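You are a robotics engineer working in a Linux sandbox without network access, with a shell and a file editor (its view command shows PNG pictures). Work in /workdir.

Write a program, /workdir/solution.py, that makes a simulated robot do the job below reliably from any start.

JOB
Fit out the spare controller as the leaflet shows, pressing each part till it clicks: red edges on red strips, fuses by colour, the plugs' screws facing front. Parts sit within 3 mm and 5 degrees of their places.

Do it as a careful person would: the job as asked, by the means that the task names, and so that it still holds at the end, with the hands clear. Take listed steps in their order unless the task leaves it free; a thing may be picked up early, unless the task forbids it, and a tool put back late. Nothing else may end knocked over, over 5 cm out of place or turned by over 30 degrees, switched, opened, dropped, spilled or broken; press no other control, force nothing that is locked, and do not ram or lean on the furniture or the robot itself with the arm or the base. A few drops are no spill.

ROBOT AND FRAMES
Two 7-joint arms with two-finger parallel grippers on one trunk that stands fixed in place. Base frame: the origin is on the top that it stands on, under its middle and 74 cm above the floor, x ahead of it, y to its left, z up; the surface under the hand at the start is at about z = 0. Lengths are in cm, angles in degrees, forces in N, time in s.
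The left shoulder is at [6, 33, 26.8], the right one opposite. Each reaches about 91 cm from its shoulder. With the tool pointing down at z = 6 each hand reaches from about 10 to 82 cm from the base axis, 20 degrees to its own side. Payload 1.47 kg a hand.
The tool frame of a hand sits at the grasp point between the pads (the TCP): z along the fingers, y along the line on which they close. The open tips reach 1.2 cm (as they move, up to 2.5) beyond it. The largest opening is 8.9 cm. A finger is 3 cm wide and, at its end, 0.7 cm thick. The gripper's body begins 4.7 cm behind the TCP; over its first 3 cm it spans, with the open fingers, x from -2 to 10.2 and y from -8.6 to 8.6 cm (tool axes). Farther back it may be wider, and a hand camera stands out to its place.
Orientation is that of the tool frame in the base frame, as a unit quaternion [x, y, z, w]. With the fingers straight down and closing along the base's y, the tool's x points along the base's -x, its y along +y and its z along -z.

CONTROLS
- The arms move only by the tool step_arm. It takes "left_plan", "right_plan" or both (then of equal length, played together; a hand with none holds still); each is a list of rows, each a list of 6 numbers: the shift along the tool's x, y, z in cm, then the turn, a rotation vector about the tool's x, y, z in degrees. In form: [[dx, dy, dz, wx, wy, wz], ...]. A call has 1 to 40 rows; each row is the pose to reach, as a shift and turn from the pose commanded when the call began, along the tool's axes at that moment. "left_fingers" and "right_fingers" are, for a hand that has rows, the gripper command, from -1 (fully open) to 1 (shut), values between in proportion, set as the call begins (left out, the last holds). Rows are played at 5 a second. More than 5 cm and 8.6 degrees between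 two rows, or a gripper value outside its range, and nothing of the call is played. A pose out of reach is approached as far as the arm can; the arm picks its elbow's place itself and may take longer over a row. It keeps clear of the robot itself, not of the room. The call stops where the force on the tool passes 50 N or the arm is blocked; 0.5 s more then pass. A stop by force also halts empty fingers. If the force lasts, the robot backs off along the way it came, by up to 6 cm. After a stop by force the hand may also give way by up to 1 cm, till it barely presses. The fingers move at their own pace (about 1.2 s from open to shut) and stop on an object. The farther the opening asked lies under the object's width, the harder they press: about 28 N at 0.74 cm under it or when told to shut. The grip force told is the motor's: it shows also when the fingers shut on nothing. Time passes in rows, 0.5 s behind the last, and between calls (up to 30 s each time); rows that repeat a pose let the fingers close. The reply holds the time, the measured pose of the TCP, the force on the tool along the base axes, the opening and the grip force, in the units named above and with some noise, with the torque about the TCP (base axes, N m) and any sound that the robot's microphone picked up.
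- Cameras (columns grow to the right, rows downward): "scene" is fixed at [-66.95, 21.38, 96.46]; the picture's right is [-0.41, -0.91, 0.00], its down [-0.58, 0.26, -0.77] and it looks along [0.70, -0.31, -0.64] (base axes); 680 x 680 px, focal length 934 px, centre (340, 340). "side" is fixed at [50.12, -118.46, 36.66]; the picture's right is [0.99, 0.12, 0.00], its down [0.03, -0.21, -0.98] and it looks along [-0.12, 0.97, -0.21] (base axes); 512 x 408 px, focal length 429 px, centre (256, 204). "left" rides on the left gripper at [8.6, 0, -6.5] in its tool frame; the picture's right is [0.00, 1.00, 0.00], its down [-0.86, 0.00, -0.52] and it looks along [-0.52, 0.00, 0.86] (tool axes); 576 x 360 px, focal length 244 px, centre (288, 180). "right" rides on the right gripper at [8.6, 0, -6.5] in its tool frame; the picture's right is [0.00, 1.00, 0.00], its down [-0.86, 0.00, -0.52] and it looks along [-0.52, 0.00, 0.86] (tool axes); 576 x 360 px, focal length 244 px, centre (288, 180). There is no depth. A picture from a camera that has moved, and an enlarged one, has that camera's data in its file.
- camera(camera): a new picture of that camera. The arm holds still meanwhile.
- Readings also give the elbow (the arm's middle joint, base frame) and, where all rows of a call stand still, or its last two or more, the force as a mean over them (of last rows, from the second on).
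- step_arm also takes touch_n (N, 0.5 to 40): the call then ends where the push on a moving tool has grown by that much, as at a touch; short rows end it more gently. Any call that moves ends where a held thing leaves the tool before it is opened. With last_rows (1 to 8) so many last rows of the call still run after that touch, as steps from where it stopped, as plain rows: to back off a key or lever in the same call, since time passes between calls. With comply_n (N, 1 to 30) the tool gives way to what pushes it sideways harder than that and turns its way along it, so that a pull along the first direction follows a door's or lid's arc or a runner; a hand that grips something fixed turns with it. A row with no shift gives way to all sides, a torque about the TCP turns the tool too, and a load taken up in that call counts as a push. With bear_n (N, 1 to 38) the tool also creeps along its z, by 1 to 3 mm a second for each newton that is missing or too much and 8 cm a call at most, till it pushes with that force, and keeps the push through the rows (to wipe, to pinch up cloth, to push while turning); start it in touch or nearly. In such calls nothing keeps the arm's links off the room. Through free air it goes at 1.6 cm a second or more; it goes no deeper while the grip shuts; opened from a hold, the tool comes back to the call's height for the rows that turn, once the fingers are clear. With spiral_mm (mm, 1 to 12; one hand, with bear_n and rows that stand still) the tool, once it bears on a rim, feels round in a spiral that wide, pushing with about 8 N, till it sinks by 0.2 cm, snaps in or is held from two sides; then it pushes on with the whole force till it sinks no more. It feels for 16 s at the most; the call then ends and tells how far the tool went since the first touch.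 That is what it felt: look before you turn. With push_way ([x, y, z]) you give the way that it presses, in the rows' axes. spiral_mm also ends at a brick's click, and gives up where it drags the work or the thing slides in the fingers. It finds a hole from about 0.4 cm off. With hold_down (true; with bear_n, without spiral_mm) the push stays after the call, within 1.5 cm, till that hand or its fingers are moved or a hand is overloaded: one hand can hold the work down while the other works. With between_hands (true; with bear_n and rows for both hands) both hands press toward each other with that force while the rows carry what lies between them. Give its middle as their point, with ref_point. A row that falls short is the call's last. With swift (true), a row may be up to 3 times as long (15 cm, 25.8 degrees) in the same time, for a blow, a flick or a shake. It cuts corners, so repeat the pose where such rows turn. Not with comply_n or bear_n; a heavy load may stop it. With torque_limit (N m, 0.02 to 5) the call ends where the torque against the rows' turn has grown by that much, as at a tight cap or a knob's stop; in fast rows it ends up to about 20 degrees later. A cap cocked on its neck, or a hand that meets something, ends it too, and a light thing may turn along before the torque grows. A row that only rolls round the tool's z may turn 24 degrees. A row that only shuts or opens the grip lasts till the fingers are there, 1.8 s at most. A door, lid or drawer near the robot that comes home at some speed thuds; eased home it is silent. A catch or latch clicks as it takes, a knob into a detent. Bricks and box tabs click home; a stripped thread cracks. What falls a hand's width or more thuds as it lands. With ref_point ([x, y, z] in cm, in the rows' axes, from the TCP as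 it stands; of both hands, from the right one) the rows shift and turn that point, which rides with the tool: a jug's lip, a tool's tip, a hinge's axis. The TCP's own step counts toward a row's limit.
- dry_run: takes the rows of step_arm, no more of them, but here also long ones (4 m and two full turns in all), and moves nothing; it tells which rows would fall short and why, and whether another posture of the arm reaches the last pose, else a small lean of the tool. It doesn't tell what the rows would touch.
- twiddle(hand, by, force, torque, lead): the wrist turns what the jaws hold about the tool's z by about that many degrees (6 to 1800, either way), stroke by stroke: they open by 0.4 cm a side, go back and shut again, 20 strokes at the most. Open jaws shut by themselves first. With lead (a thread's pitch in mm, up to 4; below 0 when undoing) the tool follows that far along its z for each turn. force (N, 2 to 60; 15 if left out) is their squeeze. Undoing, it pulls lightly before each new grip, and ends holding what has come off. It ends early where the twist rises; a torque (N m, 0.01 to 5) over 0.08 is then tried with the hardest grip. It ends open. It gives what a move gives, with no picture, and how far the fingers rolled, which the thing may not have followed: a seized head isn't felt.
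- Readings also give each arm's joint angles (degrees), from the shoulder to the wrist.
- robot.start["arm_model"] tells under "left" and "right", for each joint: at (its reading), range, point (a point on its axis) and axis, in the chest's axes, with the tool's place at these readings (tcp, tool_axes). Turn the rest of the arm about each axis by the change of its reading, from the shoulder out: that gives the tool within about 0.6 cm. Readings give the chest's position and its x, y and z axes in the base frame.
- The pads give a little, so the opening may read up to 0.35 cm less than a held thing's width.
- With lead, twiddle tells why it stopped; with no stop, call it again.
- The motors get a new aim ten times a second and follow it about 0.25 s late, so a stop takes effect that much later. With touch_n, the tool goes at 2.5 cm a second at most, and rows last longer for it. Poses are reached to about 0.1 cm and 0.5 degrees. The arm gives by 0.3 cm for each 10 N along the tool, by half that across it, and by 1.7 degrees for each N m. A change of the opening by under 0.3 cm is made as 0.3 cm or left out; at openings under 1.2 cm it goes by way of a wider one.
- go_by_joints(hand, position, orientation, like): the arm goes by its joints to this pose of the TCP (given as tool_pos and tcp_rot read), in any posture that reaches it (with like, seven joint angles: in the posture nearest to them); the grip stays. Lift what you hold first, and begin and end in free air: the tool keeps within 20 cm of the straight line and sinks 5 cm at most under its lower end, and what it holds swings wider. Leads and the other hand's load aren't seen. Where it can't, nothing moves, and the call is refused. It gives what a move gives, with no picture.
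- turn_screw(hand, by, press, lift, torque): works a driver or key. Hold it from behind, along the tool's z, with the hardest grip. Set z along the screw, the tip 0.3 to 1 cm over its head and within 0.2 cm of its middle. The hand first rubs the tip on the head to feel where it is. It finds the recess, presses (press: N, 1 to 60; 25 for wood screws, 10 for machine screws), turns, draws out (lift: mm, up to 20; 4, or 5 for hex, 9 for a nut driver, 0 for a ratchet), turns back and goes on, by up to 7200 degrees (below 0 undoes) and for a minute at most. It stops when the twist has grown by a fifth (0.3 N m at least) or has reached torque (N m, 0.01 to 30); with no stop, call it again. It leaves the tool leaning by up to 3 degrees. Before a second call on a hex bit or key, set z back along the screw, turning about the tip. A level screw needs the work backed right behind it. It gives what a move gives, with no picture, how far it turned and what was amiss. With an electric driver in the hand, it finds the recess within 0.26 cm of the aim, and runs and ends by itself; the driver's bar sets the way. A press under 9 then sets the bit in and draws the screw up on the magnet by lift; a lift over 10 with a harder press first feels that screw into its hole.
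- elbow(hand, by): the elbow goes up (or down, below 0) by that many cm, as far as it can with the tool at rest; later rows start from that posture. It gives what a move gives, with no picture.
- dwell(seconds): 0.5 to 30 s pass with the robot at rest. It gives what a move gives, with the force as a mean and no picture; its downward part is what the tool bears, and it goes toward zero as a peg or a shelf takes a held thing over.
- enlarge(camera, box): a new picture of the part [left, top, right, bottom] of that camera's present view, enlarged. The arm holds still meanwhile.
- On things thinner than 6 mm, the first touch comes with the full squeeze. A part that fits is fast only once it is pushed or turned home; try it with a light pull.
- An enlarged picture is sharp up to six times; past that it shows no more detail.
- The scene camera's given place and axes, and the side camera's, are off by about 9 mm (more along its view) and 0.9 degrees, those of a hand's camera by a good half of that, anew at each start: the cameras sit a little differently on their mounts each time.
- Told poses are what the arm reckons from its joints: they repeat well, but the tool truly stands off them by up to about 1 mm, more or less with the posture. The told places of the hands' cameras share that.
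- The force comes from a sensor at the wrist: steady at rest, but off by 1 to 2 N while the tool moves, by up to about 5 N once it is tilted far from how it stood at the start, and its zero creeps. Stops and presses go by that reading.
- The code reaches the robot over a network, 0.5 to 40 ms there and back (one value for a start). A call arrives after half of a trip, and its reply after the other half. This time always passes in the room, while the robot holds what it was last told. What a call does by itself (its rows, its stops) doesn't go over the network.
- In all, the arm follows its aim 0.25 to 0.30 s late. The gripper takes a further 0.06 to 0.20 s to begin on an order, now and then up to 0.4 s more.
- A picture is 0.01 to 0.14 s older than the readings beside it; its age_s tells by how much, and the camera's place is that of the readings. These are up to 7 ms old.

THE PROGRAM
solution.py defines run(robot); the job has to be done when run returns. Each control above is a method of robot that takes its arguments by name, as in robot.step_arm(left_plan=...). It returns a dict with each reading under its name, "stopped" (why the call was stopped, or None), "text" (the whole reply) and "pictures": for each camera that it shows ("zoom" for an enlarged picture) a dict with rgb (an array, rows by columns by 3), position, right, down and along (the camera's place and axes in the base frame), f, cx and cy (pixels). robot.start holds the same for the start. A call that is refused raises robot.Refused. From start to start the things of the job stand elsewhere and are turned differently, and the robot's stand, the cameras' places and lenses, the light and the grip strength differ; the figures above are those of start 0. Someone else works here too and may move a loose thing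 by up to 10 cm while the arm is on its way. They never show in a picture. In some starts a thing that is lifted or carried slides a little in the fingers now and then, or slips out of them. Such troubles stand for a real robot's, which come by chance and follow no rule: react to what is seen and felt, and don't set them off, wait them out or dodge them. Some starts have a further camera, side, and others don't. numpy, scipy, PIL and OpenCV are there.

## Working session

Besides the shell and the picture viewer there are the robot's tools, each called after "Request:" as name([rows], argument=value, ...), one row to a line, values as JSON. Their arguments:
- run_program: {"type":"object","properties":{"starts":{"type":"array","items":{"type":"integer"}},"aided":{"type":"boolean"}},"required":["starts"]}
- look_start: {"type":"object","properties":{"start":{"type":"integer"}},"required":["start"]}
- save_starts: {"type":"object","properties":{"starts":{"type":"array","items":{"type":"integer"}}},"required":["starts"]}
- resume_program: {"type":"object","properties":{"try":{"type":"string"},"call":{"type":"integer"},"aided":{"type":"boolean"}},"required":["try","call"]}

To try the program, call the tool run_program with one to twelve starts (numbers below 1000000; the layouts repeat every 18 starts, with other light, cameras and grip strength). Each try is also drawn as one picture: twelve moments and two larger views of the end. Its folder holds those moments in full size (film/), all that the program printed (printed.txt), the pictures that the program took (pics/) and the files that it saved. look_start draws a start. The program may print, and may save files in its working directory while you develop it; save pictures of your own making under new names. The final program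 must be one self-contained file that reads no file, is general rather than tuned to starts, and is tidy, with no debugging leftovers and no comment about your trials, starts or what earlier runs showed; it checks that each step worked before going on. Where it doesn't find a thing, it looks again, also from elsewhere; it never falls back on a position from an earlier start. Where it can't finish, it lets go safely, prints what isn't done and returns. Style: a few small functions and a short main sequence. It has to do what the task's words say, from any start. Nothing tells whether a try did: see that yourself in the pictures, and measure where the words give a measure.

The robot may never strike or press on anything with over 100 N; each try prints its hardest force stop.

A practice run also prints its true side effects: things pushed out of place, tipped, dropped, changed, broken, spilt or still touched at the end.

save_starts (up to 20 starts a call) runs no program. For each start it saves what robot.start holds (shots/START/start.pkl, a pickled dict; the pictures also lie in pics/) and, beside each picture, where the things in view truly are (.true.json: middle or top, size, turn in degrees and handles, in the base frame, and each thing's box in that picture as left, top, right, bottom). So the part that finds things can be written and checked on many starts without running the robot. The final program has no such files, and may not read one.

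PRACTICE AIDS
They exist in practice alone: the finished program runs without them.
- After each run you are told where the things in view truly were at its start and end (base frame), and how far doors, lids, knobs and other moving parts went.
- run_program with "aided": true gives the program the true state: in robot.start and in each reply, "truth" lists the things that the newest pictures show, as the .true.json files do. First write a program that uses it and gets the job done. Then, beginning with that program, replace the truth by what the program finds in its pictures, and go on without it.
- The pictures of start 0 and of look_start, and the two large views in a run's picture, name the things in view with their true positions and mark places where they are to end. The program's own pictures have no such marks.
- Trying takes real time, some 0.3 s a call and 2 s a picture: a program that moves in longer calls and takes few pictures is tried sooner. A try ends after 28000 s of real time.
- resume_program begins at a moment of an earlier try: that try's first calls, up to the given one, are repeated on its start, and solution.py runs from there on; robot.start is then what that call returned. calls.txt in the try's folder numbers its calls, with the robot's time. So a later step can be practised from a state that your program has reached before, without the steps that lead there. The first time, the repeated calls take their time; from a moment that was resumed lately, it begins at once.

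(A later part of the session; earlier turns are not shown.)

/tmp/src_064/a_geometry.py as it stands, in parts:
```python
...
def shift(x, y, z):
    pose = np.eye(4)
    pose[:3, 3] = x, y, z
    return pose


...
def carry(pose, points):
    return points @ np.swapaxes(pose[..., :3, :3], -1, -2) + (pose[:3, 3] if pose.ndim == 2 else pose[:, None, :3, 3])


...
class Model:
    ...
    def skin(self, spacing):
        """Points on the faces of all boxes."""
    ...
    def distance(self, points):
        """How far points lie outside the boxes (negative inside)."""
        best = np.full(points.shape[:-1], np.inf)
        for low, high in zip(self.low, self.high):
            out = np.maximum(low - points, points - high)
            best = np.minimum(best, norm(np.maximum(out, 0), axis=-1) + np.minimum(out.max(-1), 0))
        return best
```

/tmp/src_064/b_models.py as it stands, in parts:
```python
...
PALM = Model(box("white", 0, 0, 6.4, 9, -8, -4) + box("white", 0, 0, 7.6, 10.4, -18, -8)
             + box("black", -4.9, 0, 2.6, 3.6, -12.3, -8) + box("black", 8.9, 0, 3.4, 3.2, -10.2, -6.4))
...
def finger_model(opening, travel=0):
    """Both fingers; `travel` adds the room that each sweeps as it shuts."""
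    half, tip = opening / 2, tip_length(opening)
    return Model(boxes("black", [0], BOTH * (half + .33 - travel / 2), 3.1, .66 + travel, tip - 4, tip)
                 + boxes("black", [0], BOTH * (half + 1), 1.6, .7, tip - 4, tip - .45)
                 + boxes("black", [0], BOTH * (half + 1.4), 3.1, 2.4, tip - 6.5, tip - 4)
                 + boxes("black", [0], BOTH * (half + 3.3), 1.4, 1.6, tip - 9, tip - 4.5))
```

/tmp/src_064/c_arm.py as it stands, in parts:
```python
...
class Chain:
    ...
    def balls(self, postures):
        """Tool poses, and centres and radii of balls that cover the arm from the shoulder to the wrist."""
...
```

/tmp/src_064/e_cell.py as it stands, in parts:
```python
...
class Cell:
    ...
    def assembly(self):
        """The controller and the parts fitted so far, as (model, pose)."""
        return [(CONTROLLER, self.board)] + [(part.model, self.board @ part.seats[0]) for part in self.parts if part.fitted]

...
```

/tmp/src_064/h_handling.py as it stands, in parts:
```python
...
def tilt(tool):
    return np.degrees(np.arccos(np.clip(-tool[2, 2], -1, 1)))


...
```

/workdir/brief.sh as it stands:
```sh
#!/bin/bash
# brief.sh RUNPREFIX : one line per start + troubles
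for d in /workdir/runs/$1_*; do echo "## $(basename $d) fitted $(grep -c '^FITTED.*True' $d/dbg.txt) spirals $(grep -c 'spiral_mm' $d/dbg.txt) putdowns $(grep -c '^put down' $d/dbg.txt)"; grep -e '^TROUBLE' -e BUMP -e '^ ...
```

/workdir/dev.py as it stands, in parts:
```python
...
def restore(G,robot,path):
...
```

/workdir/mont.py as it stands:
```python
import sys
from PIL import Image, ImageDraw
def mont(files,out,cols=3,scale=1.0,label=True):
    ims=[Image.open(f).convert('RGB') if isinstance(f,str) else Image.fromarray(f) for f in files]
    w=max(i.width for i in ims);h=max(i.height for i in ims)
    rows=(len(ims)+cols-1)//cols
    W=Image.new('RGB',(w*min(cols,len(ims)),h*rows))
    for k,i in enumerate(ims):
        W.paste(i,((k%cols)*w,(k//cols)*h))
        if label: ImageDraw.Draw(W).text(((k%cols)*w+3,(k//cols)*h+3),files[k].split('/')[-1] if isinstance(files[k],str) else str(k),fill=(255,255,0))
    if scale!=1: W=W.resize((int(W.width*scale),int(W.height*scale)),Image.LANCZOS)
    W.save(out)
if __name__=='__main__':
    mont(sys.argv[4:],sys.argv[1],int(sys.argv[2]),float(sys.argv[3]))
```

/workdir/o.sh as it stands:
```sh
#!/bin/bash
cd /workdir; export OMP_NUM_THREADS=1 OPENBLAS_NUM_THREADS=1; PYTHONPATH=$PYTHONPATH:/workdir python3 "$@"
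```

Request:
run_program(starts=[78,79,80,81,82,83,84,85])

```text
start 78: the program ran to its end; ended at 1960 s after 1139 calls; force stops 0; side effects: none; picture: runs/064_start78/film.png
truly, at the start (base frame, cm): stepper driver middle [18.6, -13.4, 0.7], turned -145.0 degrees; stepper driver middle [3.9, 15.9, 0.7], turned -121.0 degrees; stepper driver middle [16.8, -0.9, 0.7], turned -7.0 degrees; stepper driver middle [34.8, -31.4, 0.7], turned 175.0 degrees; stepper driver middle [50.4, -15.4, 0.7], turned -155.0 degrees; processor board middle [6.0, 6.4, 0.7], turned -153.0 degrees; relay middle [24.7, 18.3, 0.9], turned -135.0 degrees; red fuse middle [46.8, -48.2, 1.4], turned -75.0 degrees; yellow fuse middle [47.2, -30.1, 0.2], turned -19.0 degrees; small terminal plug middle [50.5, -28.2, 1.1], turned -72.0 degrees; medium terminal plug middle [44.3, -25.1, 1.1], turned -10.0 degrees; large terminal plug middle [42.8, -34.8, 1.1], turned -55.0 degrees; fan bridge middle [67.6, -16.9, 2.2], turned -131.0 degrees; fan middle [63.0, -38.7, 0.8], turned 84.0 degrees; controller leaflet middle [51.2, 4.7, 13.3], turned -42.0 degrees; fuse holder middle [46.2, -46.3, 0.6], turned -75.0 degrees
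truly, at the end (base frame, cm): stepper driver middle [25.9, -12.8, 2.6], turned -45.0 degrees; stepper driver middle [33.9, -20.7, 2.6], turned -45.0 degrees; stepper driver middle [31.9, -18.7, 2.6], turned -45.0 degrees; stepper driver middle [27.9, -14.8, 2.6], turned -44.0 degrees; stepper driver middle [29.9, -16.7, 2.7], turned -45.0 degrees; processor board middle [22.7, -16.3, 2.2], turned -45.0 degrees; relay middle [27.1, -20.8, 3.0], turned -44.0 degrees; red fuse middle [29.8, -23.4, 2.4], turned -45.0 degrees; yellow fuse middle [31.8, -25.4, 2.4], turned -45.0 degrees; small terminal plug middle [28.9, -9.8, 2.4], turned -45.0 degrees; medium terminal plug middle [32.3, -13.2, 2.4], turned -45.0 degrees; large terminal plug middle [36.4, -17.3, 2.4], turned -45.0 degrees; fan bridge middle [29.9, -16.7, 3.4], turned -45.0 degrees; fan middle [29.9, -16.7, 5.8], turned 135.0 degrees
yellow fuse: the yellow fuse slipped out of the fingers

start 79: the program ran to its end; ended at 1781 s after 1033 calls; force stops 0; side effects: none; picture: runs/064_start79/film.png
truly, at the start (base frame, cm): stepper driver middle [21.7, 25.0, 0.7], turned 123.0 degrees; stepper driver middle [26.7, -2.5, 0.7], turned 117.0 degrees; stepper driver middle [8.3, 21.6, 0.7], turned -66.0 degrees; stepper driver middle [8.5, 8.9, 0.7], turned 144.0 degrees; stepper driver middle [28.3, -22.0, 0.7], turned -167.0 degrees; processor board middle [24.9, 29.7, 0.7], turned 178.0 degrees; relay middle [31.6, 10.5, 0.9], turned -124.0 degrees; red fuse middle [19.8, -39.8, 0.2], turned -82.0 degrees; yellow fuse middle [20.7, -32.1, 1.4], turned -113.0 degrees; small terminal plug middle [27.8, -12.3, 1.1], turned -105.0 degrees; medium terminal plug middle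 [21.9, -19.3, 0.7], turned 62.0 degrees; large terminal plug middle [13.4, -18.2, 1.1], turned -73.0 degrees; fan bridge middle [42.4, -35.3, 2.2], turned 174.0 degrees; fan middle [30.8, -47.0, 0.8], turned -136.0 degrees; controller leaflet middle [49.0, -2.8, 13.3], turned -92.0 degrees; fuse holder middle [19.9, -33.9, 0.6], turned -113.0 degrees
truly, at the end (base frame, cm): stepper driver middle [19.3, -8.6, 2.6], turned -90.0 degrees; stepper driver middle [19.3, 2.6, 2.6], turned -90.0 degrees; stepper driver middle [19.3, -3.0, 2.6], turned -90.0 degrees; stepper driver middle [19.3, -5.8, 2.6], turned -90.0 degrees; stepper driver middle [19.3, -0.2, 2.6], turned -90.0 degrees; processor board middle [14.5, 2.4, 2.1], turned -91.0 degrees; relay middle [14.5, -3.8, 3.0], turned -90.0 degrees; red fuse middle [14.5, -7.6, 2.4], turned -90.0 degrees; yellow fuse middle [14.5, -10.4, 2.4], turned -90.0 degrees; small terminal plug middle [23.5, 2.6, 2.4], turned -90.0 degrees; medium terminal plug middle [23.5, -2.2, 2.4], turned -91.0 degrees; large terminal plug middle [23.5, -8.0, 2.4], turned -90.0 degrees; fan bridge middle [19.3, -3.0, 3.4], turned -90.0 degrees; fan middle [19.3, -3.0, 5.8], turned -89.0 degrees; fuse holder middle [19.9, -33.9, 0.6], turned -113.0 degrees; controller leaflet middle [49.0, -2.8, 13.3], turned -92.0 degrees

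start 80: the program ran to its end; ended at 1832 s after 1085 calls; force stops 0; side effects: none; picture: runs/064_start80/film.png
truly, at the start (base frame, cm): stepper driver middle [31.0, 14.4, 0.7], turned -90.0 degrees; stepper driver middle [31.7, 5.8, 0.7], turned -146.0 degrees; stepper driver middle [41.3, -7.4, 0.7], turned -157.0 degrees; stepper driver middle [42.2, 16.6, 0.7], turned -115.0 degrees; stepper driver middle [42.9, 28.6, 0.7], turned -49.0 degrees; processor board middle [38.5, 4.7, 0.7], turned 4.0 degrees; relay middle [34.2, 21.1, 0.9], turned -105.0 degrees; red fuse middle [18.8, -49.4, 0.2], turned 16.0 degrees; yellow fuse middle [42.1, -31.8, 0.2], turned 78.0 degrees; small terminal plug middle [34.5, -28.9, 1.1], turned -101.0 degrees; medium terminal plug middle [39.4, -25.4, 1.1], turned -116.0 degrees; large terminal plug middle [42.2, -14.8, 0.7], turned -107.0 degrees; fan bridge middle [28.1, -18.0, 2.2], turned 174.0 degrees; fan middle [14.3, -24.1, 0.8], turned 20.0 degrees; controller leaflet middle [57.4, -13.0, 13.3], turned -90.0 degrees; fuse holder middle [30.5, -44.5, 0.6], turned -90.0 degrees
truly, at the end (base frame, cm): stepper driver middle [29.3, -13.0, 2.7], turned -90.0 degrees; stepper driver middle [29.3, -7.4, 2.6], turned -90.0 degrees; stepper driver middle [29.3, -15.8, 2.6], turned -90.0 degrees; stepper driver middle [29.3, -10.2, 2.6], turned -90.0 degrees; stepper driver middle [29.3, -18.6, 2.6], turned -90.0 degrees; processor board middle [24.5, -7.6, 2.2], turned -91.0 degrees; relay middle [24.5, -13.8, 3.0], turned 90.0 degrees; red fuse middle [24.5, -17.6, 2.4], turned 91.0 degrees; yellow fuse middle [24.5, -20.4, 2.4], turned 90.0 degrees; small terminal plug middle [33.5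, -7.4, 2.4], turned -91.0 degrees; medium terminal plug middle [33.5, -12.2, 2.4], turned -90.0 degrees; large terminal plug middle [33.5, -18.0, 2.4], turned -90.0 degrees; fan bridge middle [29.3, -13.0, 3.4], turned -90.0 degrees; fan middle [29.3, -13.0, 5.8], turned 0.0 degrees; fuse holder middle [30.5, -44.5, 0.6], turned -90.0 degrees
stepper driver 2: the stepper driver 2 slipped out of the fingers

start 81: the program ran to its end; ended at 1716 s after 997 calls; force stops 0; side effects: none; picture: runs/064_start81/film.png
truly, at the start (base frame, cm): stepper driver middle [24.0, 27.7, 0.7], turned 140.0 degrees; stepper driver middle [19.8, -8.4, 0.7], turned 150.0 degrees; stepper driver middle [32.6, 3.3, 0.7], turned 109.0 degrees; stepper driver middle [37.4, 5.8, 0.7], turned -81.0 degrees; stepper driver middle [16.2, 3.5, 0.7], turned -169.0 degrees; processor board middle [41.0, 12.5, 0.7], turned 17.0 degrees; relay middle [41.2, 0.3, 0.9], turned -106.0 degrees; red fuse middle [43.3, -57.9, 0.2], turned -128.0 degrees; yellow fuse middle [23.6, -32.0, 1.4], turned -116.0 degrees; small terminal plug middle [32.6, -37.6, 1.1], turned -94.0 degrees; medium terminal plug middle [18.8, -16.9, 1.1], turned -77.0 degrees; large terminal plug middle [38.8, -25.7, 0.7], turned -121.0 degrees; fan bridge middle [39.8, -40.4, 2.2], turned 99.0 degrees; fan middle [14.7, -41.2, 0.8], turned -33.0 degrees; controller leaflet middle [58.0, -19.0, 13.3], turned -97.0 degrees; fuse holder middle [22.8, -33.8, 0.6], turned -116.0 degrees
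truly, at the end (base frame, cm): stepper driver middle [29.3, -18.6, 2.6], turned -90.0 degrees; stepper driver middle [29.3, -10.2, 2.6], turned -90.0 degrees; stepper driver middle [29.3, -13.0, 2.6], turned -90.0 degrees; stepper driver middle [29.3, -7.4, 2.6], turned -90.0 degrees; stepper driver middle [29.3, -15.8, 2.6], turned -90.0 degrees; processor board middle [24.5, -7.6, 2.2], turned -90.0 degrees; relay middle [24.5, -13.8, 3.0], turned 89.0 degrees; red fuse middle [24.5, -17.6, 2.4], turned 90.0 degrees; yellow fuse middle [24.5, -20.4, 2.4], turned -90.0 degrees; small terminal plug middle [33.5, -7.4, 2.4], turned -90.0 degrees; medium terminal plug middle [33.5, -12.2, 2.4], turned -90.0 degrees; large terminal plug middle [33.5, -18.0, 2.4], turned -90.0 degrees; fan bridge middle [29.3, -13.0, 3.4], turned 90.0 degrees; fan middle [29.3, -13.0, 5.8], turned 0.0 degrees; fuse holder middle [22.8, -33.8, 0.6], turned -116.0 degrees; whale rib middle [19.5, 46.7, 5.1], turned 0.0 degrees

start 82: the program ran to its end; ended at 2062 s after 1223 calls; force stops 1, the hardest at 90 N; side effects: none; picture: runs/064_start82/film.png
truly, at the start (base frame, cm): stepper driver middle [24.8, 20.3, 0.7], turned 163.0 degrees; stepper driver middle [35.1, 7.1, 0.7], turned 3.0 degrees; stepper driver middle [41.8, -16.3, 0.7], turned 178.0 degrees; stepper driver middle [9.7, -0.4, 0.7], turned 94.0 degrees; stepper driver middle [39.8, -9.8, 0.7], turned 107.0 degrees; processor board middle [44.4, 15.0, 0.7], turned 11.0 degrees; relay middle [44.5, 0.6, 0.9], turned 172.0 degrees; red fuse middle [37.6, -38.9, 0.2], turned -26.0 degrees; yellow fuse middle [20.9, -27.0, 0.2], turned -6.0 degrees; small terminal plug middle [37.1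, -31.7, 1.1], turned -61.0 degrees; medium terminal plug middle [30.7, -28.0, 0.7], turned -46.0 degrees; large terminal plug middle [43.0, -27.7, 0.7], turned -135.0 degrees; fan bridge middle [47.9, -42.7, 2.2], turned 180.0 degrees; fan middle [14.9, -39.2, 0.8], turned 29.0 degrees; fuse holder middle [30.5, -44.5, 0.6], turned -90.0 degrees; controller leaflet middle [61.4, -5.7, 13.3], turned -87.0 degrees
truly, at the end (base frame, cm): stepper driver middle [29.3, -15.8, 2.6], turned -90.0 degrees; stepper driver middle [29.3, -18.6, 2.6], turned -90.0 degrees; stepper driver middle [29.3, -7.4, 2.6], turned -90.0 degrees; stepper driver middle [29.3, -10.2, 2.6], turned -90.0 degrees; stepper driver middle [29.3, -13.0, 2.6], turned -90.0 degrees; processor board middle [24.5, -7.6, 2.2], turned -90.0 degrees; relay middle [24.5, -13.8, 3.0], turned 91.0 degrees; red fuse middle [24.5, -17.6, 2.4], turned 91.0 degrees; yellow fuse middle [24.5, -20.4, 2.4], turned -91.0 degrees; small terminal plug middle [33.5, -7.4, 2.4], turned -90.0 degrees; medium terminal plug middle [33.5, -12.2, 2.4], turned -90.0 degrees; large terminal plug middle [33.5, -18.0, 2.4], turned -90.0 degrees; fan bridge middle [29.3, -13.0, 3.4], turned -90.0 degrees; fan middle [29.3, -13.0, 5.8], turned 90.0 degrees; whale rib middle [19.5, 46.7, 5.1], turned 0.0 degrees; fuse holder middle [30.5, -44.5, 0.6], turned -90.0 degrees
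stepper driver 1: the fingers missed the stepper driver 1
fan: the fingers met something beside the fan
fan: the fingers met something beside the fan
fan: the fingers met something beside the fan
fan: the fingers met something beside the fan
fan: the fingers met something beside the fan

start 83: the program ran to its end; ended at 1813 s after 1019 calls; force stops 0; side effects: none; picture: runs/064_start83/film.png
truly, at the start (base frame, cm): stepper driver middle [36.4, 21.5, 0.7], turned -20.0 degrees; stepper driver middle [40.5, -7.9, 0.7], turned -163.0 degrees; stepper driver middle [42.5, -19.1, 0.7], turned 3.0 degrees; stepper driver middle [16.8, -12.5, 0.7], turned -120.0 degrees; stepper driver middle [36.3, -28.3, 0.7], turned 9.0 degrees; processor board middle [18.3, 11.9, 0.7], turned -106.0 degrees; relay middle [33.9, 26.7, 0.9], turned -144.0 degrees; red fuse middle [37.2, -38.9, 0.2], turned -160.0 degrees; yellow fuse middle [26.9, -34.9, 0.2], turned -166.0 degrees; small terminal plug middle [19.4, -26.3, 1.1], turned -109.0 degrees; medium terminal plug middle [28.6, -28.2, 0.7], turned 12.0 degrees; large terminal plug middle [38.3, -18.8, 1.1], turned -90.0 degrees; fan bridge middle [46.8, -47.1, 2.2], turned -9.0 degrees; fan middle [12.9, -22.8, 0.8], turned -19.0 degrees; fuse holder middle [30.5, -44.5, 0.6], turned -90.0 degrees; controller leaflet middle [57.8, -11.8, 13.3], turned -88.0 degrees
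truly, at the end (base frame, cm): stepper driver middle [29.3, -18.6, 2.6], turned -90.0 degrees; stepper driver middle [29.3, -10.2, 2.6], turned -90.0 degrees; stepper driver middle [29.3, -15.8, 2.6], turned -90.0 degrees; stepper driver middle [29.3, -13.0, 2.6], turned -90.0 degrees; processor board middle [24.5, -7.5, 2.2], turned -90.0 degrees; relay middle [24.4, -13.8, 3.0], turned 90.0 degrees; red fuse middle [24.5, -17.6, 2.4], turned 90.0 degrees; yellow fuse middle [24.5, -20.4, 2.4], turned -90.0 degrees; small terminal plug middle [33.5, -7.4, 2.4], turned -90.0 degrees; medium terminal plug middle [33.5, -12.2, 2.4], turned -90.0 degrees; large terminal plug middle [33.5, -18.0, 2.4], turned -90.0 degrees; fan bridge middle [29.3, -13.0, 3.4], turned 90.0 degrees; fan middle [29.3, -13.0, 5.8], turned 0.0 degrees; whale rib middle [19.5, 46.7, 5.1], turned 0.0 degrees; fuse holder middle [30.5, -44.5, 0.6], turned -90.0 degrees; whale rib middle [12.0, 46.0, 3.5], turned 0.0 degrees

start 84: the program ran to its end; ended at 1703 s after 995 calls; force stops 0; side effects: none; picture: runs/064_start84/film.png
truly, at the start (base frame, cm): stepper driver middle [20.4, 8.7, 0.7], turned -162.0 degrees; stepper driver middle [26.0, 11.6, 0.7], turned 45.0 degrees; stepper driver middle [16.7, -20.0, 0.7], turned -112.0 degrees; stepper driver middle [16.6, -11.3, 0.7], turned 132.0 degrees; stepper driver middle [32.5, 9.5, 0.7], turned -79.0 degrees; processor board middle [36.0, -4.8, 0.7], turned -113.0 degrees; relay middle [39.4, -11.9, 0.9], turned 66.0 degrees; red fuse middle [50.4, -43.8, 1.4], turned -37.0 degrees; yellow fuse middle [38.4, -35.2, 0.2], turned -97.0 degrees; small terminal plug middle [53.7, -35.2, 0.7], turned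 -112.0 degrees; medium terminal plug middle [40.3, -39.2, 1.1], turned -29.0 degrees; large terminal plug middle [50.4, -28.9, 1.1], turned -45.0 degrees; fan bridge middle [54.0, -24.3, 2.2], turned -37.0 degrees; fan middle [59.9, -41.7, 0.8], turned 142.0 degrees; fuse holder middle [48.8, -42.6, 0.6], turned -37.0 degrees; controller leaflet middle [57.1, -3.5, 13.3], turned -49.0 degrees
truly, at the end (base frame, cm): stepper driver middle [35.4, -22.3, 2.6], turned -45.0 degrees; stepper driver middle [33.5, -20.3, 2.6], turned -45.0 degrees; stepper driver middle [29.5, -16.3, 2.6], turned -45.0 degrees; stepper driver middle [31.5, -18.3, 2.6], turned -45.0 degrees; stepper driver middle [37.4, -24.2, 2.6], turned -45.0 degrees; processor board middle [26.2, -19.8, 2.2], turned -45.0 degrees; relay middle [30.6, -24.2, 3.0], turned -45.0 degrees; red fuse middle [33.3, -26.9, 2.4], turned -45.0 degrees; yellow fuse middle [35.3, -28.9, 2.4], turned -45.0 degrees; small terminal plug middle [32.5, -13.4, 2.4], turned -45.0 degrees; medium terminal plug middle [35.9, -16.7, 2.4], turned -45.0 degrees; large terminal plug middle [40.0, -20.8, 2.4], turned -45.0 degrees; fan bridge middle [33.5, -20.3, 3.4], turned -45.0 degrees; fan middle [33.5, -20.3, 5.8], turned -135.0 degrees
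stepper driver 3: the stepper driver 3 is no longer where it was

start 85: the program ran to its end; ended at 1734 s after 972 calls; force stops 0; side effects: none; picture: runs/064_start85/film.png
truly, at the start (base frame, cm): stepper driver middle [46.6, -3.0, 0.7], turned -169.0 degrees; stepper driver middle [13.4, -14.2, 0.7], turned 20.0 degrees; stepper driver middle [32.3, 5.8, 0.7], turned 102.0 degrees; stepper driver middle [36.6, 15.9, 0.7], turned -102.0 degrees; stepper driver middle [38.8, 0.6, 0.7], turned -127.0 degrees; processor board middle [42.0, 22.2, 0.7], turned 110.0 degrees; relay middle [26.2, -1.9, 0.9], turned -104.0 degrees; red fuse middle [24.3, -54.9, 0.2], turned -56.0 degrees; yellow fuse middle [32.6, -42.8, 1.4], turned -86.0 degrees; small terminal plug middle [23.1, -32.3, 1.1], turned -116.0 degrees; medium terminal plug middle [20.3, -27.1, 1.1], turned -102.0 degrees; large terminal plug middle [43.0, -23.9, 1.1], turned -72.0 degrees; fan bridge middle [42.4, -38.5, 2.2], turned -101.0 degrees; fan middle [38.2, -56.8, 0.8], turned 176.0 degrees; controller leaflet middle [60.9, -14.5, 13.3], turned -93.0 degrees; fuse holder middle [32.7, -44.8, 0.6], turned -86.0 degrees
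truly, at the end (base frame, cm): stepper driver middle [29.3, -10.2, 2.6], turned -90.0 degrees; stepper driver middle [29.3, -13.0, 2.6], turned -90.0 degrees; stepper driver middle [29.3, -18.6, 2.6], turned -90.0 degrees; stepper driver middle [29.3, -15.8, 2.6], turned -90.0 degrees; stepper driver middle [29.3, -7.4, 2.6], turned -90.0 degrees; processor board middle [24.5, -7.5, 2.1], turned -89.0 degrees; relay middle [24.5, -13.8, 3.0], turned 91.0 degrees; red fuse middle [24.5, -17.6, 2.4], turned -90.0 degrees; yellow fuse middle [24.5, -20.4, 2.4], turned -91.0 degrees; small terminal plug middle [33.5, -7.4, 2.4], turned -90.0 degrees; medium terminal plug middle [33.5, -12.2, 2.4], turned -90.0 degrees; large terminal plug middle [33.5, -18.0, 2.4], turned -90.0 degrees; fan bridge middle [29.3, -13.0, 3.4], turned -90.0 degrees; fan middle [29.3, -13.0, 5.8], turned -90.0 degrees; whale rib middle [19.5, 46.7, 5.1], turned 0.0 degrees; fuse holder middle [32.7, -44.8, 0.6], turned -86.0 degrees
relay: the relay slipped out of the fingers
```

```bash
cd /workdir; ./brief.sh 064; for d in runs/064_*; do echo $d; grep -h -e 'hardest press' -e leant $d/dbg.txt | head -1 | cut -c1-200; grep -c NEAR $d/dbg.txt; grep -e NEAR -e ELBOW $d/dbg.txt | head -5 | cut -c1-200; done
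```

```text
## 064_start78 fitted 14 spirals 0 putdowns 6
   ~ go_by_joints #747 t=1208.5 ['heard: thud', 'stopped (left hand): the held thing left the tool; the commanded pose is now the measured one']
TROUBLE yellow fuse the yellow fuse slipped out of the fingers t=1208
## 064_start79 fitted 14 spirals 0 putdowns 3
## 064_start80 fitted 14 spirals 0 putdowns 3
   ~ go_by_joints #192 t=264.5 ['stopped (left hand): the held thing left the tool; the commanded pose is now the measured one']
TROUBLE stepper driver 2 the stepper driver 2 slipped out of the fingers t=264
## 064_start81 fitted 14 spirals 0 putdowns 2
## 064_start82 fitted 14 spirals 0 putdowns 4
TROUBLE stepper driver 1 the fingers missed the stepper driver 1 t=144
TROUBLE fan the fingers met something beside the fan t=1736
   BUMP {} [('left_tool_pos', [17.47, -37.7, 8.1]), ('left_wrist_force', [0.8, -0.2, 1.0]), ('left_joint angles', [51.7, 63.0, 41.2, 61.9, -12.2, 57.2, -73.5]), ('right_t
TROUBLE fan the fingers met something beside the fan t=1780
TROUBLE fan the fingers met something beside the fan t=1832
TROUBLE fan the fingers met something beside the fan t=1876
TROUBLE fan the fingers met something beside the fan t=1925
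   BUMP {} [('left_tool_pos', [27.06, 27.42, 39.21]), ('left_wrist_force', [0.6, -0.3, -0.5]), ('left_joint angles', [15.5, -47.9, -0.2, 128.0, -0.3, 100.0, -89.9]), ('ri
## 064_start83 fitted 14 spirals 0 putdowns 2
   ~ step_arm #933 t=1684.5 ['heard: snap', 'stopped in row 2 (right hand): the held thing left the tool; the commanded pose is now the measured ']
## 064_start84 fitted 14 spirals 0 putdowns 1
TROUBLE stepper driver 3 the stepper driver 3 is no longer where it was t=348
## 064_start85 fitted 14 spirals 0 putdowns 0
   ~ step_arm #481 t=783.0 ['stopped in row 6 (right hand): the held thing left the tool; the commanded pose is now the measured ']
TROUBLE relay the relay slipped out of the fingers t=783
runs/064_start78
2
   NEAR left step_arm #127 10 2.9 [  78.2   20.6    3.5  120.5  -20.    47.3 -138.5]
   NEAR left step_arm #132 10 3.0 [  77.4   22.2    3.7  121.1  -21.2   45.1 -138.2]
   ELBOW left #239 elbow 6.9 tool 4.5 gap 11.7 [  55.1  -24.2   -7.3  163.5 -145.    15.6  118.8]
   ELBOW left #364 elbow 7.0 tool 4.5 gap 12.0 [  53.8  -24.5   -5.9  163.6 -146.    15.2  119.9]
   ELBOW left #480 elbow 7.0 tool 4.4 gap 12.7 [  56.   -25.1    3.4  167.4 -122.4   32.1 -102.6]
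runs/064_start79
3
   ELBOW right #471 elbow 9.4 tool 4.5 gap 27.9 [ 86.7 -62.9 -49.9 162.5 127.5 -22.4 -17. ]
   ELBOW right #644 elbow 9.6 tool 7.0 gap 13.7 [ -70.7  -23.3   30.3  160.9 -161.4  -39.6 -155.3]
   NEAR left step_arm #873 10 2.7 [ 80.9  20.2   0.9 116.8  -0.5  42.8  99.4]
   NEAR left step_arm #875 10 2.3 [ 80.8  22.6   1.  117.3  -0.6  40.   99.5]
   NEAR left step_arm #876 10 2.2 [ 80.3  25.5   1.3 117.6  -0.2  36.8  98.8]
runs/064_start80
0
runs/064_start81
0
runs/064_start82
1
   ELBOW right #140 elbow 9.3 tool 7.2 gap 17.1 [ 28.3  -9.6  -1.6 155.6 -19.8  21.8  46.1]
   ELBOW right #745 elbow 7.4 tool 5.0 gap 38.0 [ 64.2 -51.6 -38.4 172.9 -34.5  56.3 -30.8]
   ELBOW right #826 elbow 9.3 tool 7.1 gap 18.6 [ 13.2 -30.4  -0.3 168.2   0.1  41.9 -31.6]
   ELBOW left #1075 elbow 9.0 tool 4.3 gap 0.1 [ 72.   54.    3.4  58.9  25.4  63.6 -88.1]
   NEAR left step_arm #1075 2 0.1 [ 72.   54.    3.4  58.9  25.4  63.6 -88.1]
runs/064_start83
4
   ELBOW right #793 elbow 5.4 tool 2.5 gap 28.1 [ 56.1 -27.1 -56.1 174.  -48.3  30.4 -54.9]
   ELBOW right #796 elbow 12.4 tool 7.0 gap 35.3 [ 51.8 -49.7 -44.3 171.4 -40.4  55.7 -57. ]
   NEAR left step_arm #956 10 2.9 [ 80.9  20.3   0.  122.4  13.5  26.5 140.5]
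   NEAR left step_arm #958 10 2.4 [ 80.6  23.5   0.5 121.6  14.1  24.1 139.9]
   NEAR left step_arm #963 10 2.0 [ 80.7  28.    1.2 120.1  14.8  21.  139.5]
runs/064_start84
0
   ELBOW left #414 elbow 6.8 tool 4.5 gap 11.0 [ 17.9 -28.7  -6.  168.9  69.4  47.   -1.7]
   ELBOW left #522 elbow 4.2 tool 2.0 gap 10.9 [  58.6  -28.5   -8.   165.6 -139.9   11.4  -73.5]
runs/064_start85
0
   ELBOW left #360 elbow 10.0 tool 7.2 gap 18.7 [ 42.2 -12.7   2.  158.3  20.7  22.8 128.2]
   ELBOW right #656 elbow 8.3 tool 5.0 gap 36.9 [ 62.4 -49.8 -37.2 174.1 -34.5  53.3 148.9]
```

View /workdir/runs/064_start82/film.png

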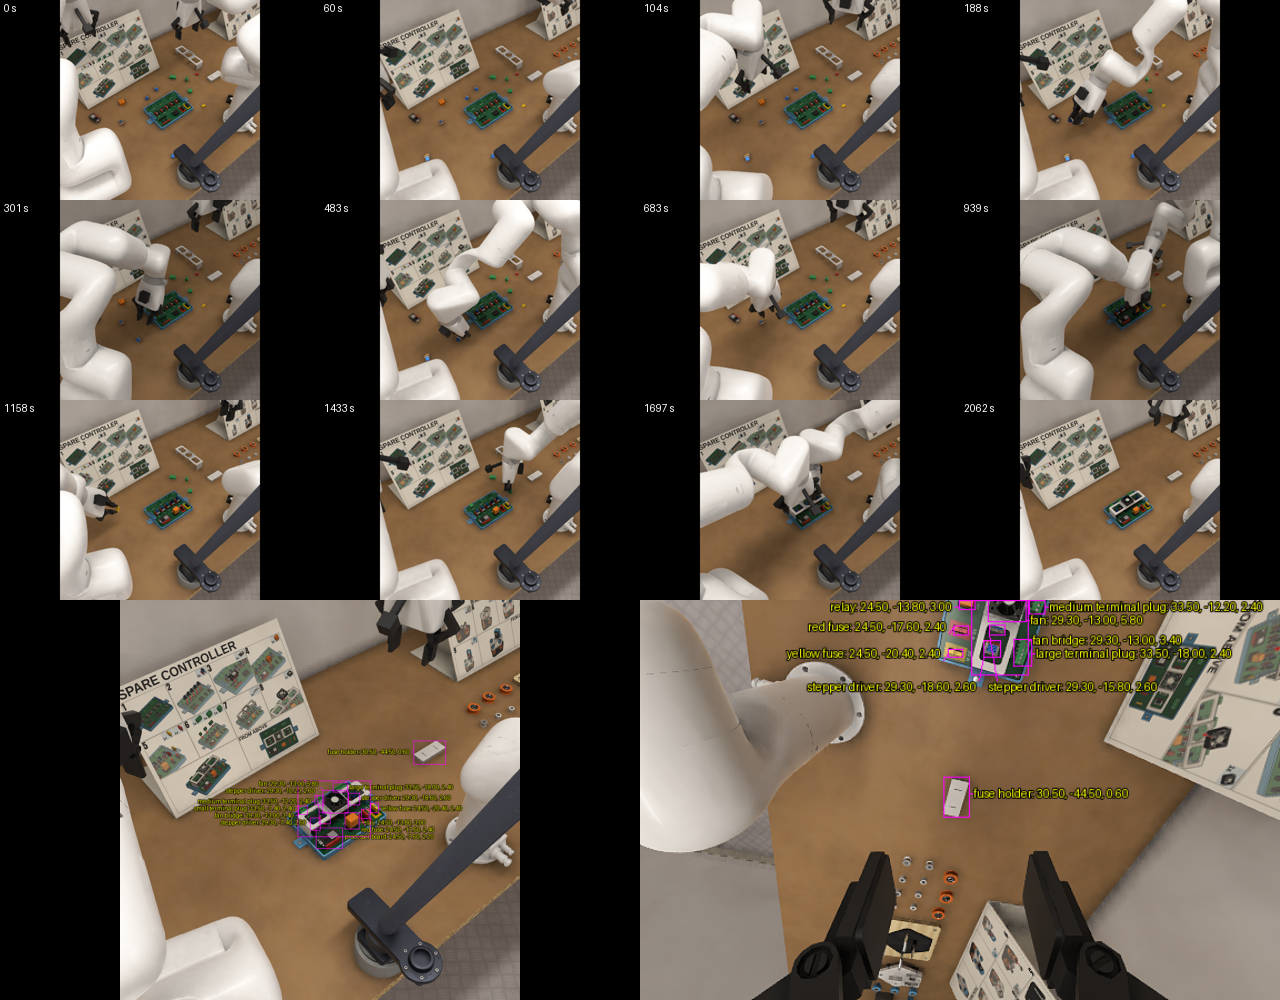

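View /workdir/runs/064_start83/film.png

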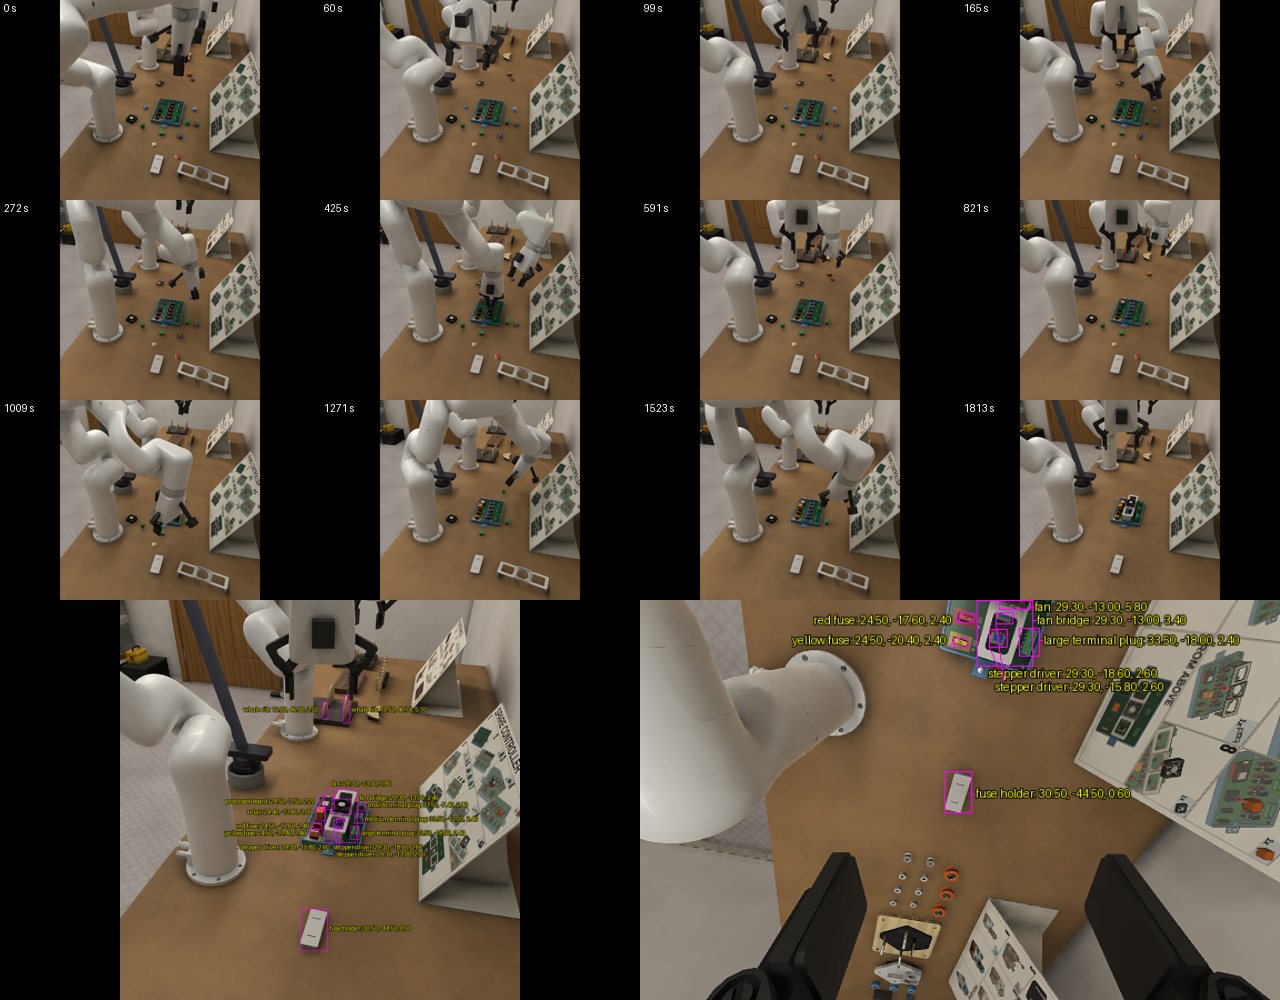

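```bash
cd /workdir; sed -n '/===== fan t=/,$p' runs/064_start82/dbg.txt | grep -v guess | cut -c1-520 | head -120; grep -e FITTED -e seated runs/064_start83/dbg.txt | head -14
```

```text
===== fan t=1692.5 cpu 636
inspect right [ 14.8 -39.2   1. ] fan quality 0.81 t=1709 False
ways []
ways ['4.7 l loose 1.4', '4.7 l loose 1.4', '4.8 l loose 1.4', '4.8 l loose 1.4']
hover left [ 0.02  0.01 -0.01  0.    0.22  0.  ] share 0.85 tilt 26
table at 4.413812679137101
TROUBLE fan the fingers met something beside the fan t=1736
   ~ step_arm #1011 t=1738.2 ["stopped in row 3 (left hand): the arm was blocked (arm near the robot's body); the commanded pose is"]
   BUMP {} [('left_tool_pos', [17.47, -37.7, 8.1]), ('left_wrist_force', [0.8, -0.2, 1.0]), ('left_joint angles', [51.7, 63.0, 41.2, 61.9, -12.2, 57.2, -73.5]), ('right_tool_pos', [27.05, -38.6, 39.24]), ('right_wrist_force', [0.6, 0.1, -0.8]), ('right_joint angles', [-15.1, -47.7, 0.2, 127.8, 0.0, 100.1, -2.4]), ("left joints allow a turn about the tool's z of", [0.0, 0.0])]
strays [] []
inspect right [ 14.8 -39.2   1. ] fan quality 0.80 t=1755 False
ways []
ways ['4.8 l loose 1.4', '6.6 r loose 1.4']
hover left [-0.    0.08 -0.01 -0.26  0.06 -0.02] share 0.85 tilt 26
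table at 4.660004407376594
TROUBLE fan the fingers met something beside the fan t=1780
strays [] []
inspect right [ 14.8 -39.2   1. ] fan quality 0.81 t=1806 False
ways []
ways ['4.9 l loose 1.4', '5.2 l loose 1.4', '5.6 l loose 1.4', '5.6 l loose 1.4']
hover left [ 0.06  0.03 -0.01  0.02  0.26  0.06] share 0.85 tilt 26
table at 4.555805149755744
TROUBLE fan the fingers met something beside the fan t=1832
   ELBOW left #1075 elbow 9.0 tool 4.3 gap 0.1 [ 72.   54.    3.4  58.9  25.4  63.6 -88.1]
   NEAR left step_arm #1075 2 0.1 [ 72.   54.    3.4  58.9  25.4  63.6 -88.1]
strays [] []
inspect right [ 14.8 -39.2   1. ] fan quality 0.80 t=1852 False
ways []
ways ['5.4 l loose 1.4', '5.8 l loose 1.4', '6.2 l loose 1.4', '6.7 r loose 1.4']
hover left [ 0.    0.03 -0.01  0.06  0.3  -0.11] share 0.83 tilt 26
table at 5.258017887954711
TROUBLE fan the fingers met something beside the fan t=1876
strays [] []
inspect right [ 14.8 -39.2   1. ] fan quality 0.80 t=1900 False
ways []
ways ['5.7 l loose 1.4', '5.8 r loose 1.4', '6.0 l loose 1.4', '6.1 l loose 1.4']
hover left [-0.02 -0.05 -0.01  0.24 -0.04  0.01] share 0.85 tilt 26
table at 5.9923068795263905
TROUBLE fan the fingers met something beside the fan t=1925
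strays [] []
inspect right [ 14.8 -39.2   1. ] fan quality 0.80 t=1951 False
ways []
ways ['4.8 r loose 1.4', '5.4 r loose 1.4', '5.5 r loose 1.4', '6.2 l loose 1.4']
hover right [-0.02  0.16 -0.   -0.21  0.29  0.04] share 0.74 tilt 39
table at -0.015567889379921152
grasp 4.0 3.9900000000000015 26.2 [1.3 1.  1.4]
   CARRY right [ 18. -44.  10.] [ 34. -29.  11.] top 11 now [ 34. -29.  11.] dq 39
   CARRY right [ 34. -29.  11.] [35. -6. 14.] top 14 now [35. -6. 14.] dq 39
   CARRY right [35. -6. 14.] [21.  6. 10.] top 14 now [21.  6. 10.] dq 33
put down [21.  6.  0.] 0 49
   ~ step_arm #1169 t=1981.9 ['stopped in row 3 (right hand): the force on the tool passed its limit at 90 N (the readings are from']
   BUMP {} [('left_tool_pos', [27.06, 27.42, 39.21]), ('left_wrist_force', [0.6, -0.3, -0.5]), ('left_joint angles', [15.5, -47.9, -0.2, 128.0, -0.3, 100.0, -89.9]), ('right_tool_pos', [21.0, 5.8, 5.5]), ('right_wrist_force', [0.4, 1.7, -0.8]), ('right_joint angles', [43.3, 6.4, 16.9, 147.4, 82.2, 29.8, 45.9]), ("right joints allow a turn about the tool's z of", [130.0, -220.0])]
strays [] []
inspect right [20.9  5.9  1. ] fan quality 0.78 t=1998 False
ways ['1.7 r top 1.4', '2.2 r top 1.4', '2.3 r top 1.4', '2.3 l top 1.4']
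hover right [ 0.03 -0.08 -0.01 -0.07 -0.12 -0.  ] share 0.76 tilt 0
grasp 4.0 3.99 27.0 [ 0.6  0.1 -1.5]
   CARRY right [21.  6. 10.] [ 29. -13.  13.] top 13 now [ 29. -13.  13.] dq 98
track [[0.0, -0.0, 0.12, -0.05, -0.29, 0.07], [0.0, -0.0, 0.0, -0.0, -0.0, 0.0]] [0.711]
   [o065]
watch True hidden 0.00 own 0.00 bearing -0
track [[0.06, -0.0, -0.12, 0.1, 0.02, 0.03], [0.01, 0.02, 0.03, -0.0, 0.04, -0.02], [0.06, 0.01, -0.05, -0.05, -0.07, -0.04]] [0.69  0.813 0.596 0.539]
   [o066]
track [[0.03, -0.01, 0.01, 0.05, -0.1, 0.06], [-0.01, -0.0, 0.04, 0.01, 0.04, -0.02], [0.06, 0.01, -0.05, -0.05, -0.08, -0.01]] [0.676 0.823 0.63  0.555]
   [o067]
lined [-0.05 -0.02  0.68 -0.04  0.3  -0.22] rim 0.5 seat [0.  0.8 5.1]
  bear 5 0 {} [0.05 0.85 5.08] [1.4 0.5 2.6] t=2038
  bear 15 0 {} [0.03 0.86 5.07] [ 0.2 -0.9 14.7] t=2040
  bear 20 0 {} [0.02 0.87 5.06] [ 0.   0.1 20.5] t=2042
   ~ step_arm #1212 t=2044.2 ['heard: snap']
  bear 24 0 {} [0.02 0.81 4.97] [-0.6 -0.1 24.6] t=2044
  bear 24 0 {} [0.02 0.81 4.98] [ 0.8  1.8 23.5] t=2046
  bear 2 0 {} [0.03 0.81 4.98] [1.9 1.9 0.8] t=2048
track [[0.01, 0.0, 0.09, -0.0, -0.25, 0.17], [-0.02, 0.01, 0.03, -0.02, 0.04, -0.03], [0.02, 0.01, -0.0, 0.0, -0.04, -0.07]] [0.815 0.727 0.835 0.616]
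   [o068]
seated [ 0.    0.01 -0.09 -0.25 -0.01 -0.17] proud -0.08 True
FITTED fan True t=2051
seated [ 0.01  0.01  0.02 -0.28 -0.79 -0.27] proud 0.04 True
FITTED stepper driver 1 True t=232
seated [-0.01  0.01  0.02 -0.28  0.82 -0.08] proud 0.03 True
FITTED stepper driver 2 True t=330
seated [-0.03  0.01  0.03 -0.    1.11 -0.28] proud 0.04 True
FITTED stepper driver 3 True t=444
seated [0.03 0.04 0.03 0.68 0.32 0.02] proud 0.05 True
FITTED stepper driver 4 True t=556
seated [ 0.02  0.   -0.01 -0.14 -0.31  0.33] proud 0.00 True
FITTED stepper driver 5 True t=679
seated [-0.01  0.    0.07  0.62  0.56  0.14] proud 0.11 True
FITTED processor board True t=791
seated [-0.02  0.08  0.09  3.19  0.52 -0.37] proud 0.14 True
FITTED relay True t=904
```

```bash
cd /workdir; sed -n '1160,1175p' runs/064_start82/calls.txt | cut -c1-400; cat > t11.py <<'E'
from off import *
cell=dev.restore(globals(),types.SimpleNamespace(start={}),'064_start82/ck13')
arm=cell.arms[1]
q=np.array([43.3, 6.4, 16.9, 147.4, 82.2, 29.8, 45.9])
tool,c,r=arm.chain.balls(q);tool=tool[0]
print(tool.round(2),tilt(tool))
for dz in (0,-1,-2,-3,-4,-5):
    T=shift(0,0,dz)@tool
    for nm,m in(('palm',PALM),('fing',finger_model(4.))):
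        P=carry(T,m.skin(.4))
        d=[mm.distance(carry(inv(pp),P)) for mm,pp in cell.assembly()]
        k=np.argmin([x.min() for x in d])
        print(dz,nm,'z %.2f'%P[:,2].min(),'asm %.2f'%d[k].min(),k,P[d[k].argmin()].round(1),m.skin(.4)[d[k].argmin()].round(1))
print(c.round(1),r)
E
./o.sh t11.py; ls runs/064_start82/pics | tail -22
```

```text
1160 1970.0 s step_arm
1161 1971.6 s step_arm
1162 1972.3 s step_arm
1163 1973.9 s step_arm
1164 1975.8 s step_arm
1165 1977.7 s go_by_joints
1166 1979.2 s go_by_joints
1167 1980.7 s go_by_joints
1168 1980.7 s camera
1169 1981.9 s step_arm
1170 1982.6 s step_arm
1171 1984.0 s step_arm
1172 1985.9 s step_arm
1173 1987.5 s step_arm
1174 1991.7 s go_by_joints
1175 1992.4 s go_by_joints
[[ 0.38 -0.88 -0.29 21.03]
 [-0.69 -0.48  0.54  5.79]
 [-0.61 -0.01 -0.79  5.48]
 [ 0.    0.    0.    1.  ]] 37.771144330666345
0 palm z 4.03 asm -0.15 13 [27.6 -5.4  4.9] [10.6 -0.4 -7.5]
0 fing z 2.61 asm 7.85 0 [18.6  1.5  6.3] [ 1.6  4.2 -2.3]
-1 palm z 3.03 asm -0.15 13 [28.6 -4.9  4. ] [10.6 -1.6 -7.5]
-1 fing z 1.61 asm 7.24 0 [18.8  1.1  5.9] [ 1.6  4.2 -3. ]
-2 palm z 2.03 asm -0.15 13 [28.6 -4.9  3. ] [10.6 -1.6 -7.5]
-2 fing z 0.61 asm 6.63 0 [19.1  0.5  5.7] [ 1.6  4.2 -4.1]
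-3 palm z 1.03 asm -0.20 0 [25.5 -5.8  1. ] [10.6  1.6 -6.4]
-3 fing z -0.39 asm 6.05 0 [19.1  0.5  4.7] [ 1.6  4.2 -4.1]
-4 palm z 0.03 asm -0.60 0 [25.7 -6.2  0.6] [10.6  1.6 -7.2]
-4 fing z -1.39 asm 5.60 0 [19.1  0.5  3.7] [ 1.6  4.2 -4.1]
-5 palm z -0.97 asm -0.61 0 [25.4 -5.6  0.6] [ 9.5  1.6 -7.5]
-5 fing z -2.39 asm 5.29 0 [19.1  0.5  2.7] [ 1.6  4.2 -4.1]
[[[  9.4 -36.6  26.8]
  [  2.6 -29.4  26.8]
  [ 17.  -29.7  55.1]
  [  4.9 -22.7  55.6]
  [  6.5 -32.5  32.6]
  [  7.1 -32.   39.9]
  [  7.7 -31.4  47.2]
  [  8.2 -31.   53. ]
  [ 12.5 -23.3  51.3]
  [ 14.1 -20.3  47.2]
  [ 15.6 -17.4  43.1]
  [ 17.2 -14.4  39. ]
  [ 19.2 -10.5  33.6]
  [ 21.3  -6.5  28.2]
  [ 22.7  -5.1  24.4]
  [ 27.6  -6.7  23.6]]] [7.  7.  7.  7.  7.5 7.5 7.5 7.5 7.5 7.5 7.5 6.  6.  6.  6.  5.5]
952_zoom.json
952_zoom.png
953_zoom.json
953_zoom.png
963_zoom.json
963_zoom.png
968_zoom.json
968_zoom.png
969_zoom.json
969_zoom.png
971_zoom.json
971_zoom.png
972_zoom.json
972_zoom.png
981_zoom.json
981_zoom.png
982_zoom.json
982_zoom.png
996_zoom.json
996_zoom.png
997_zoom.json
997_zoom.png
```

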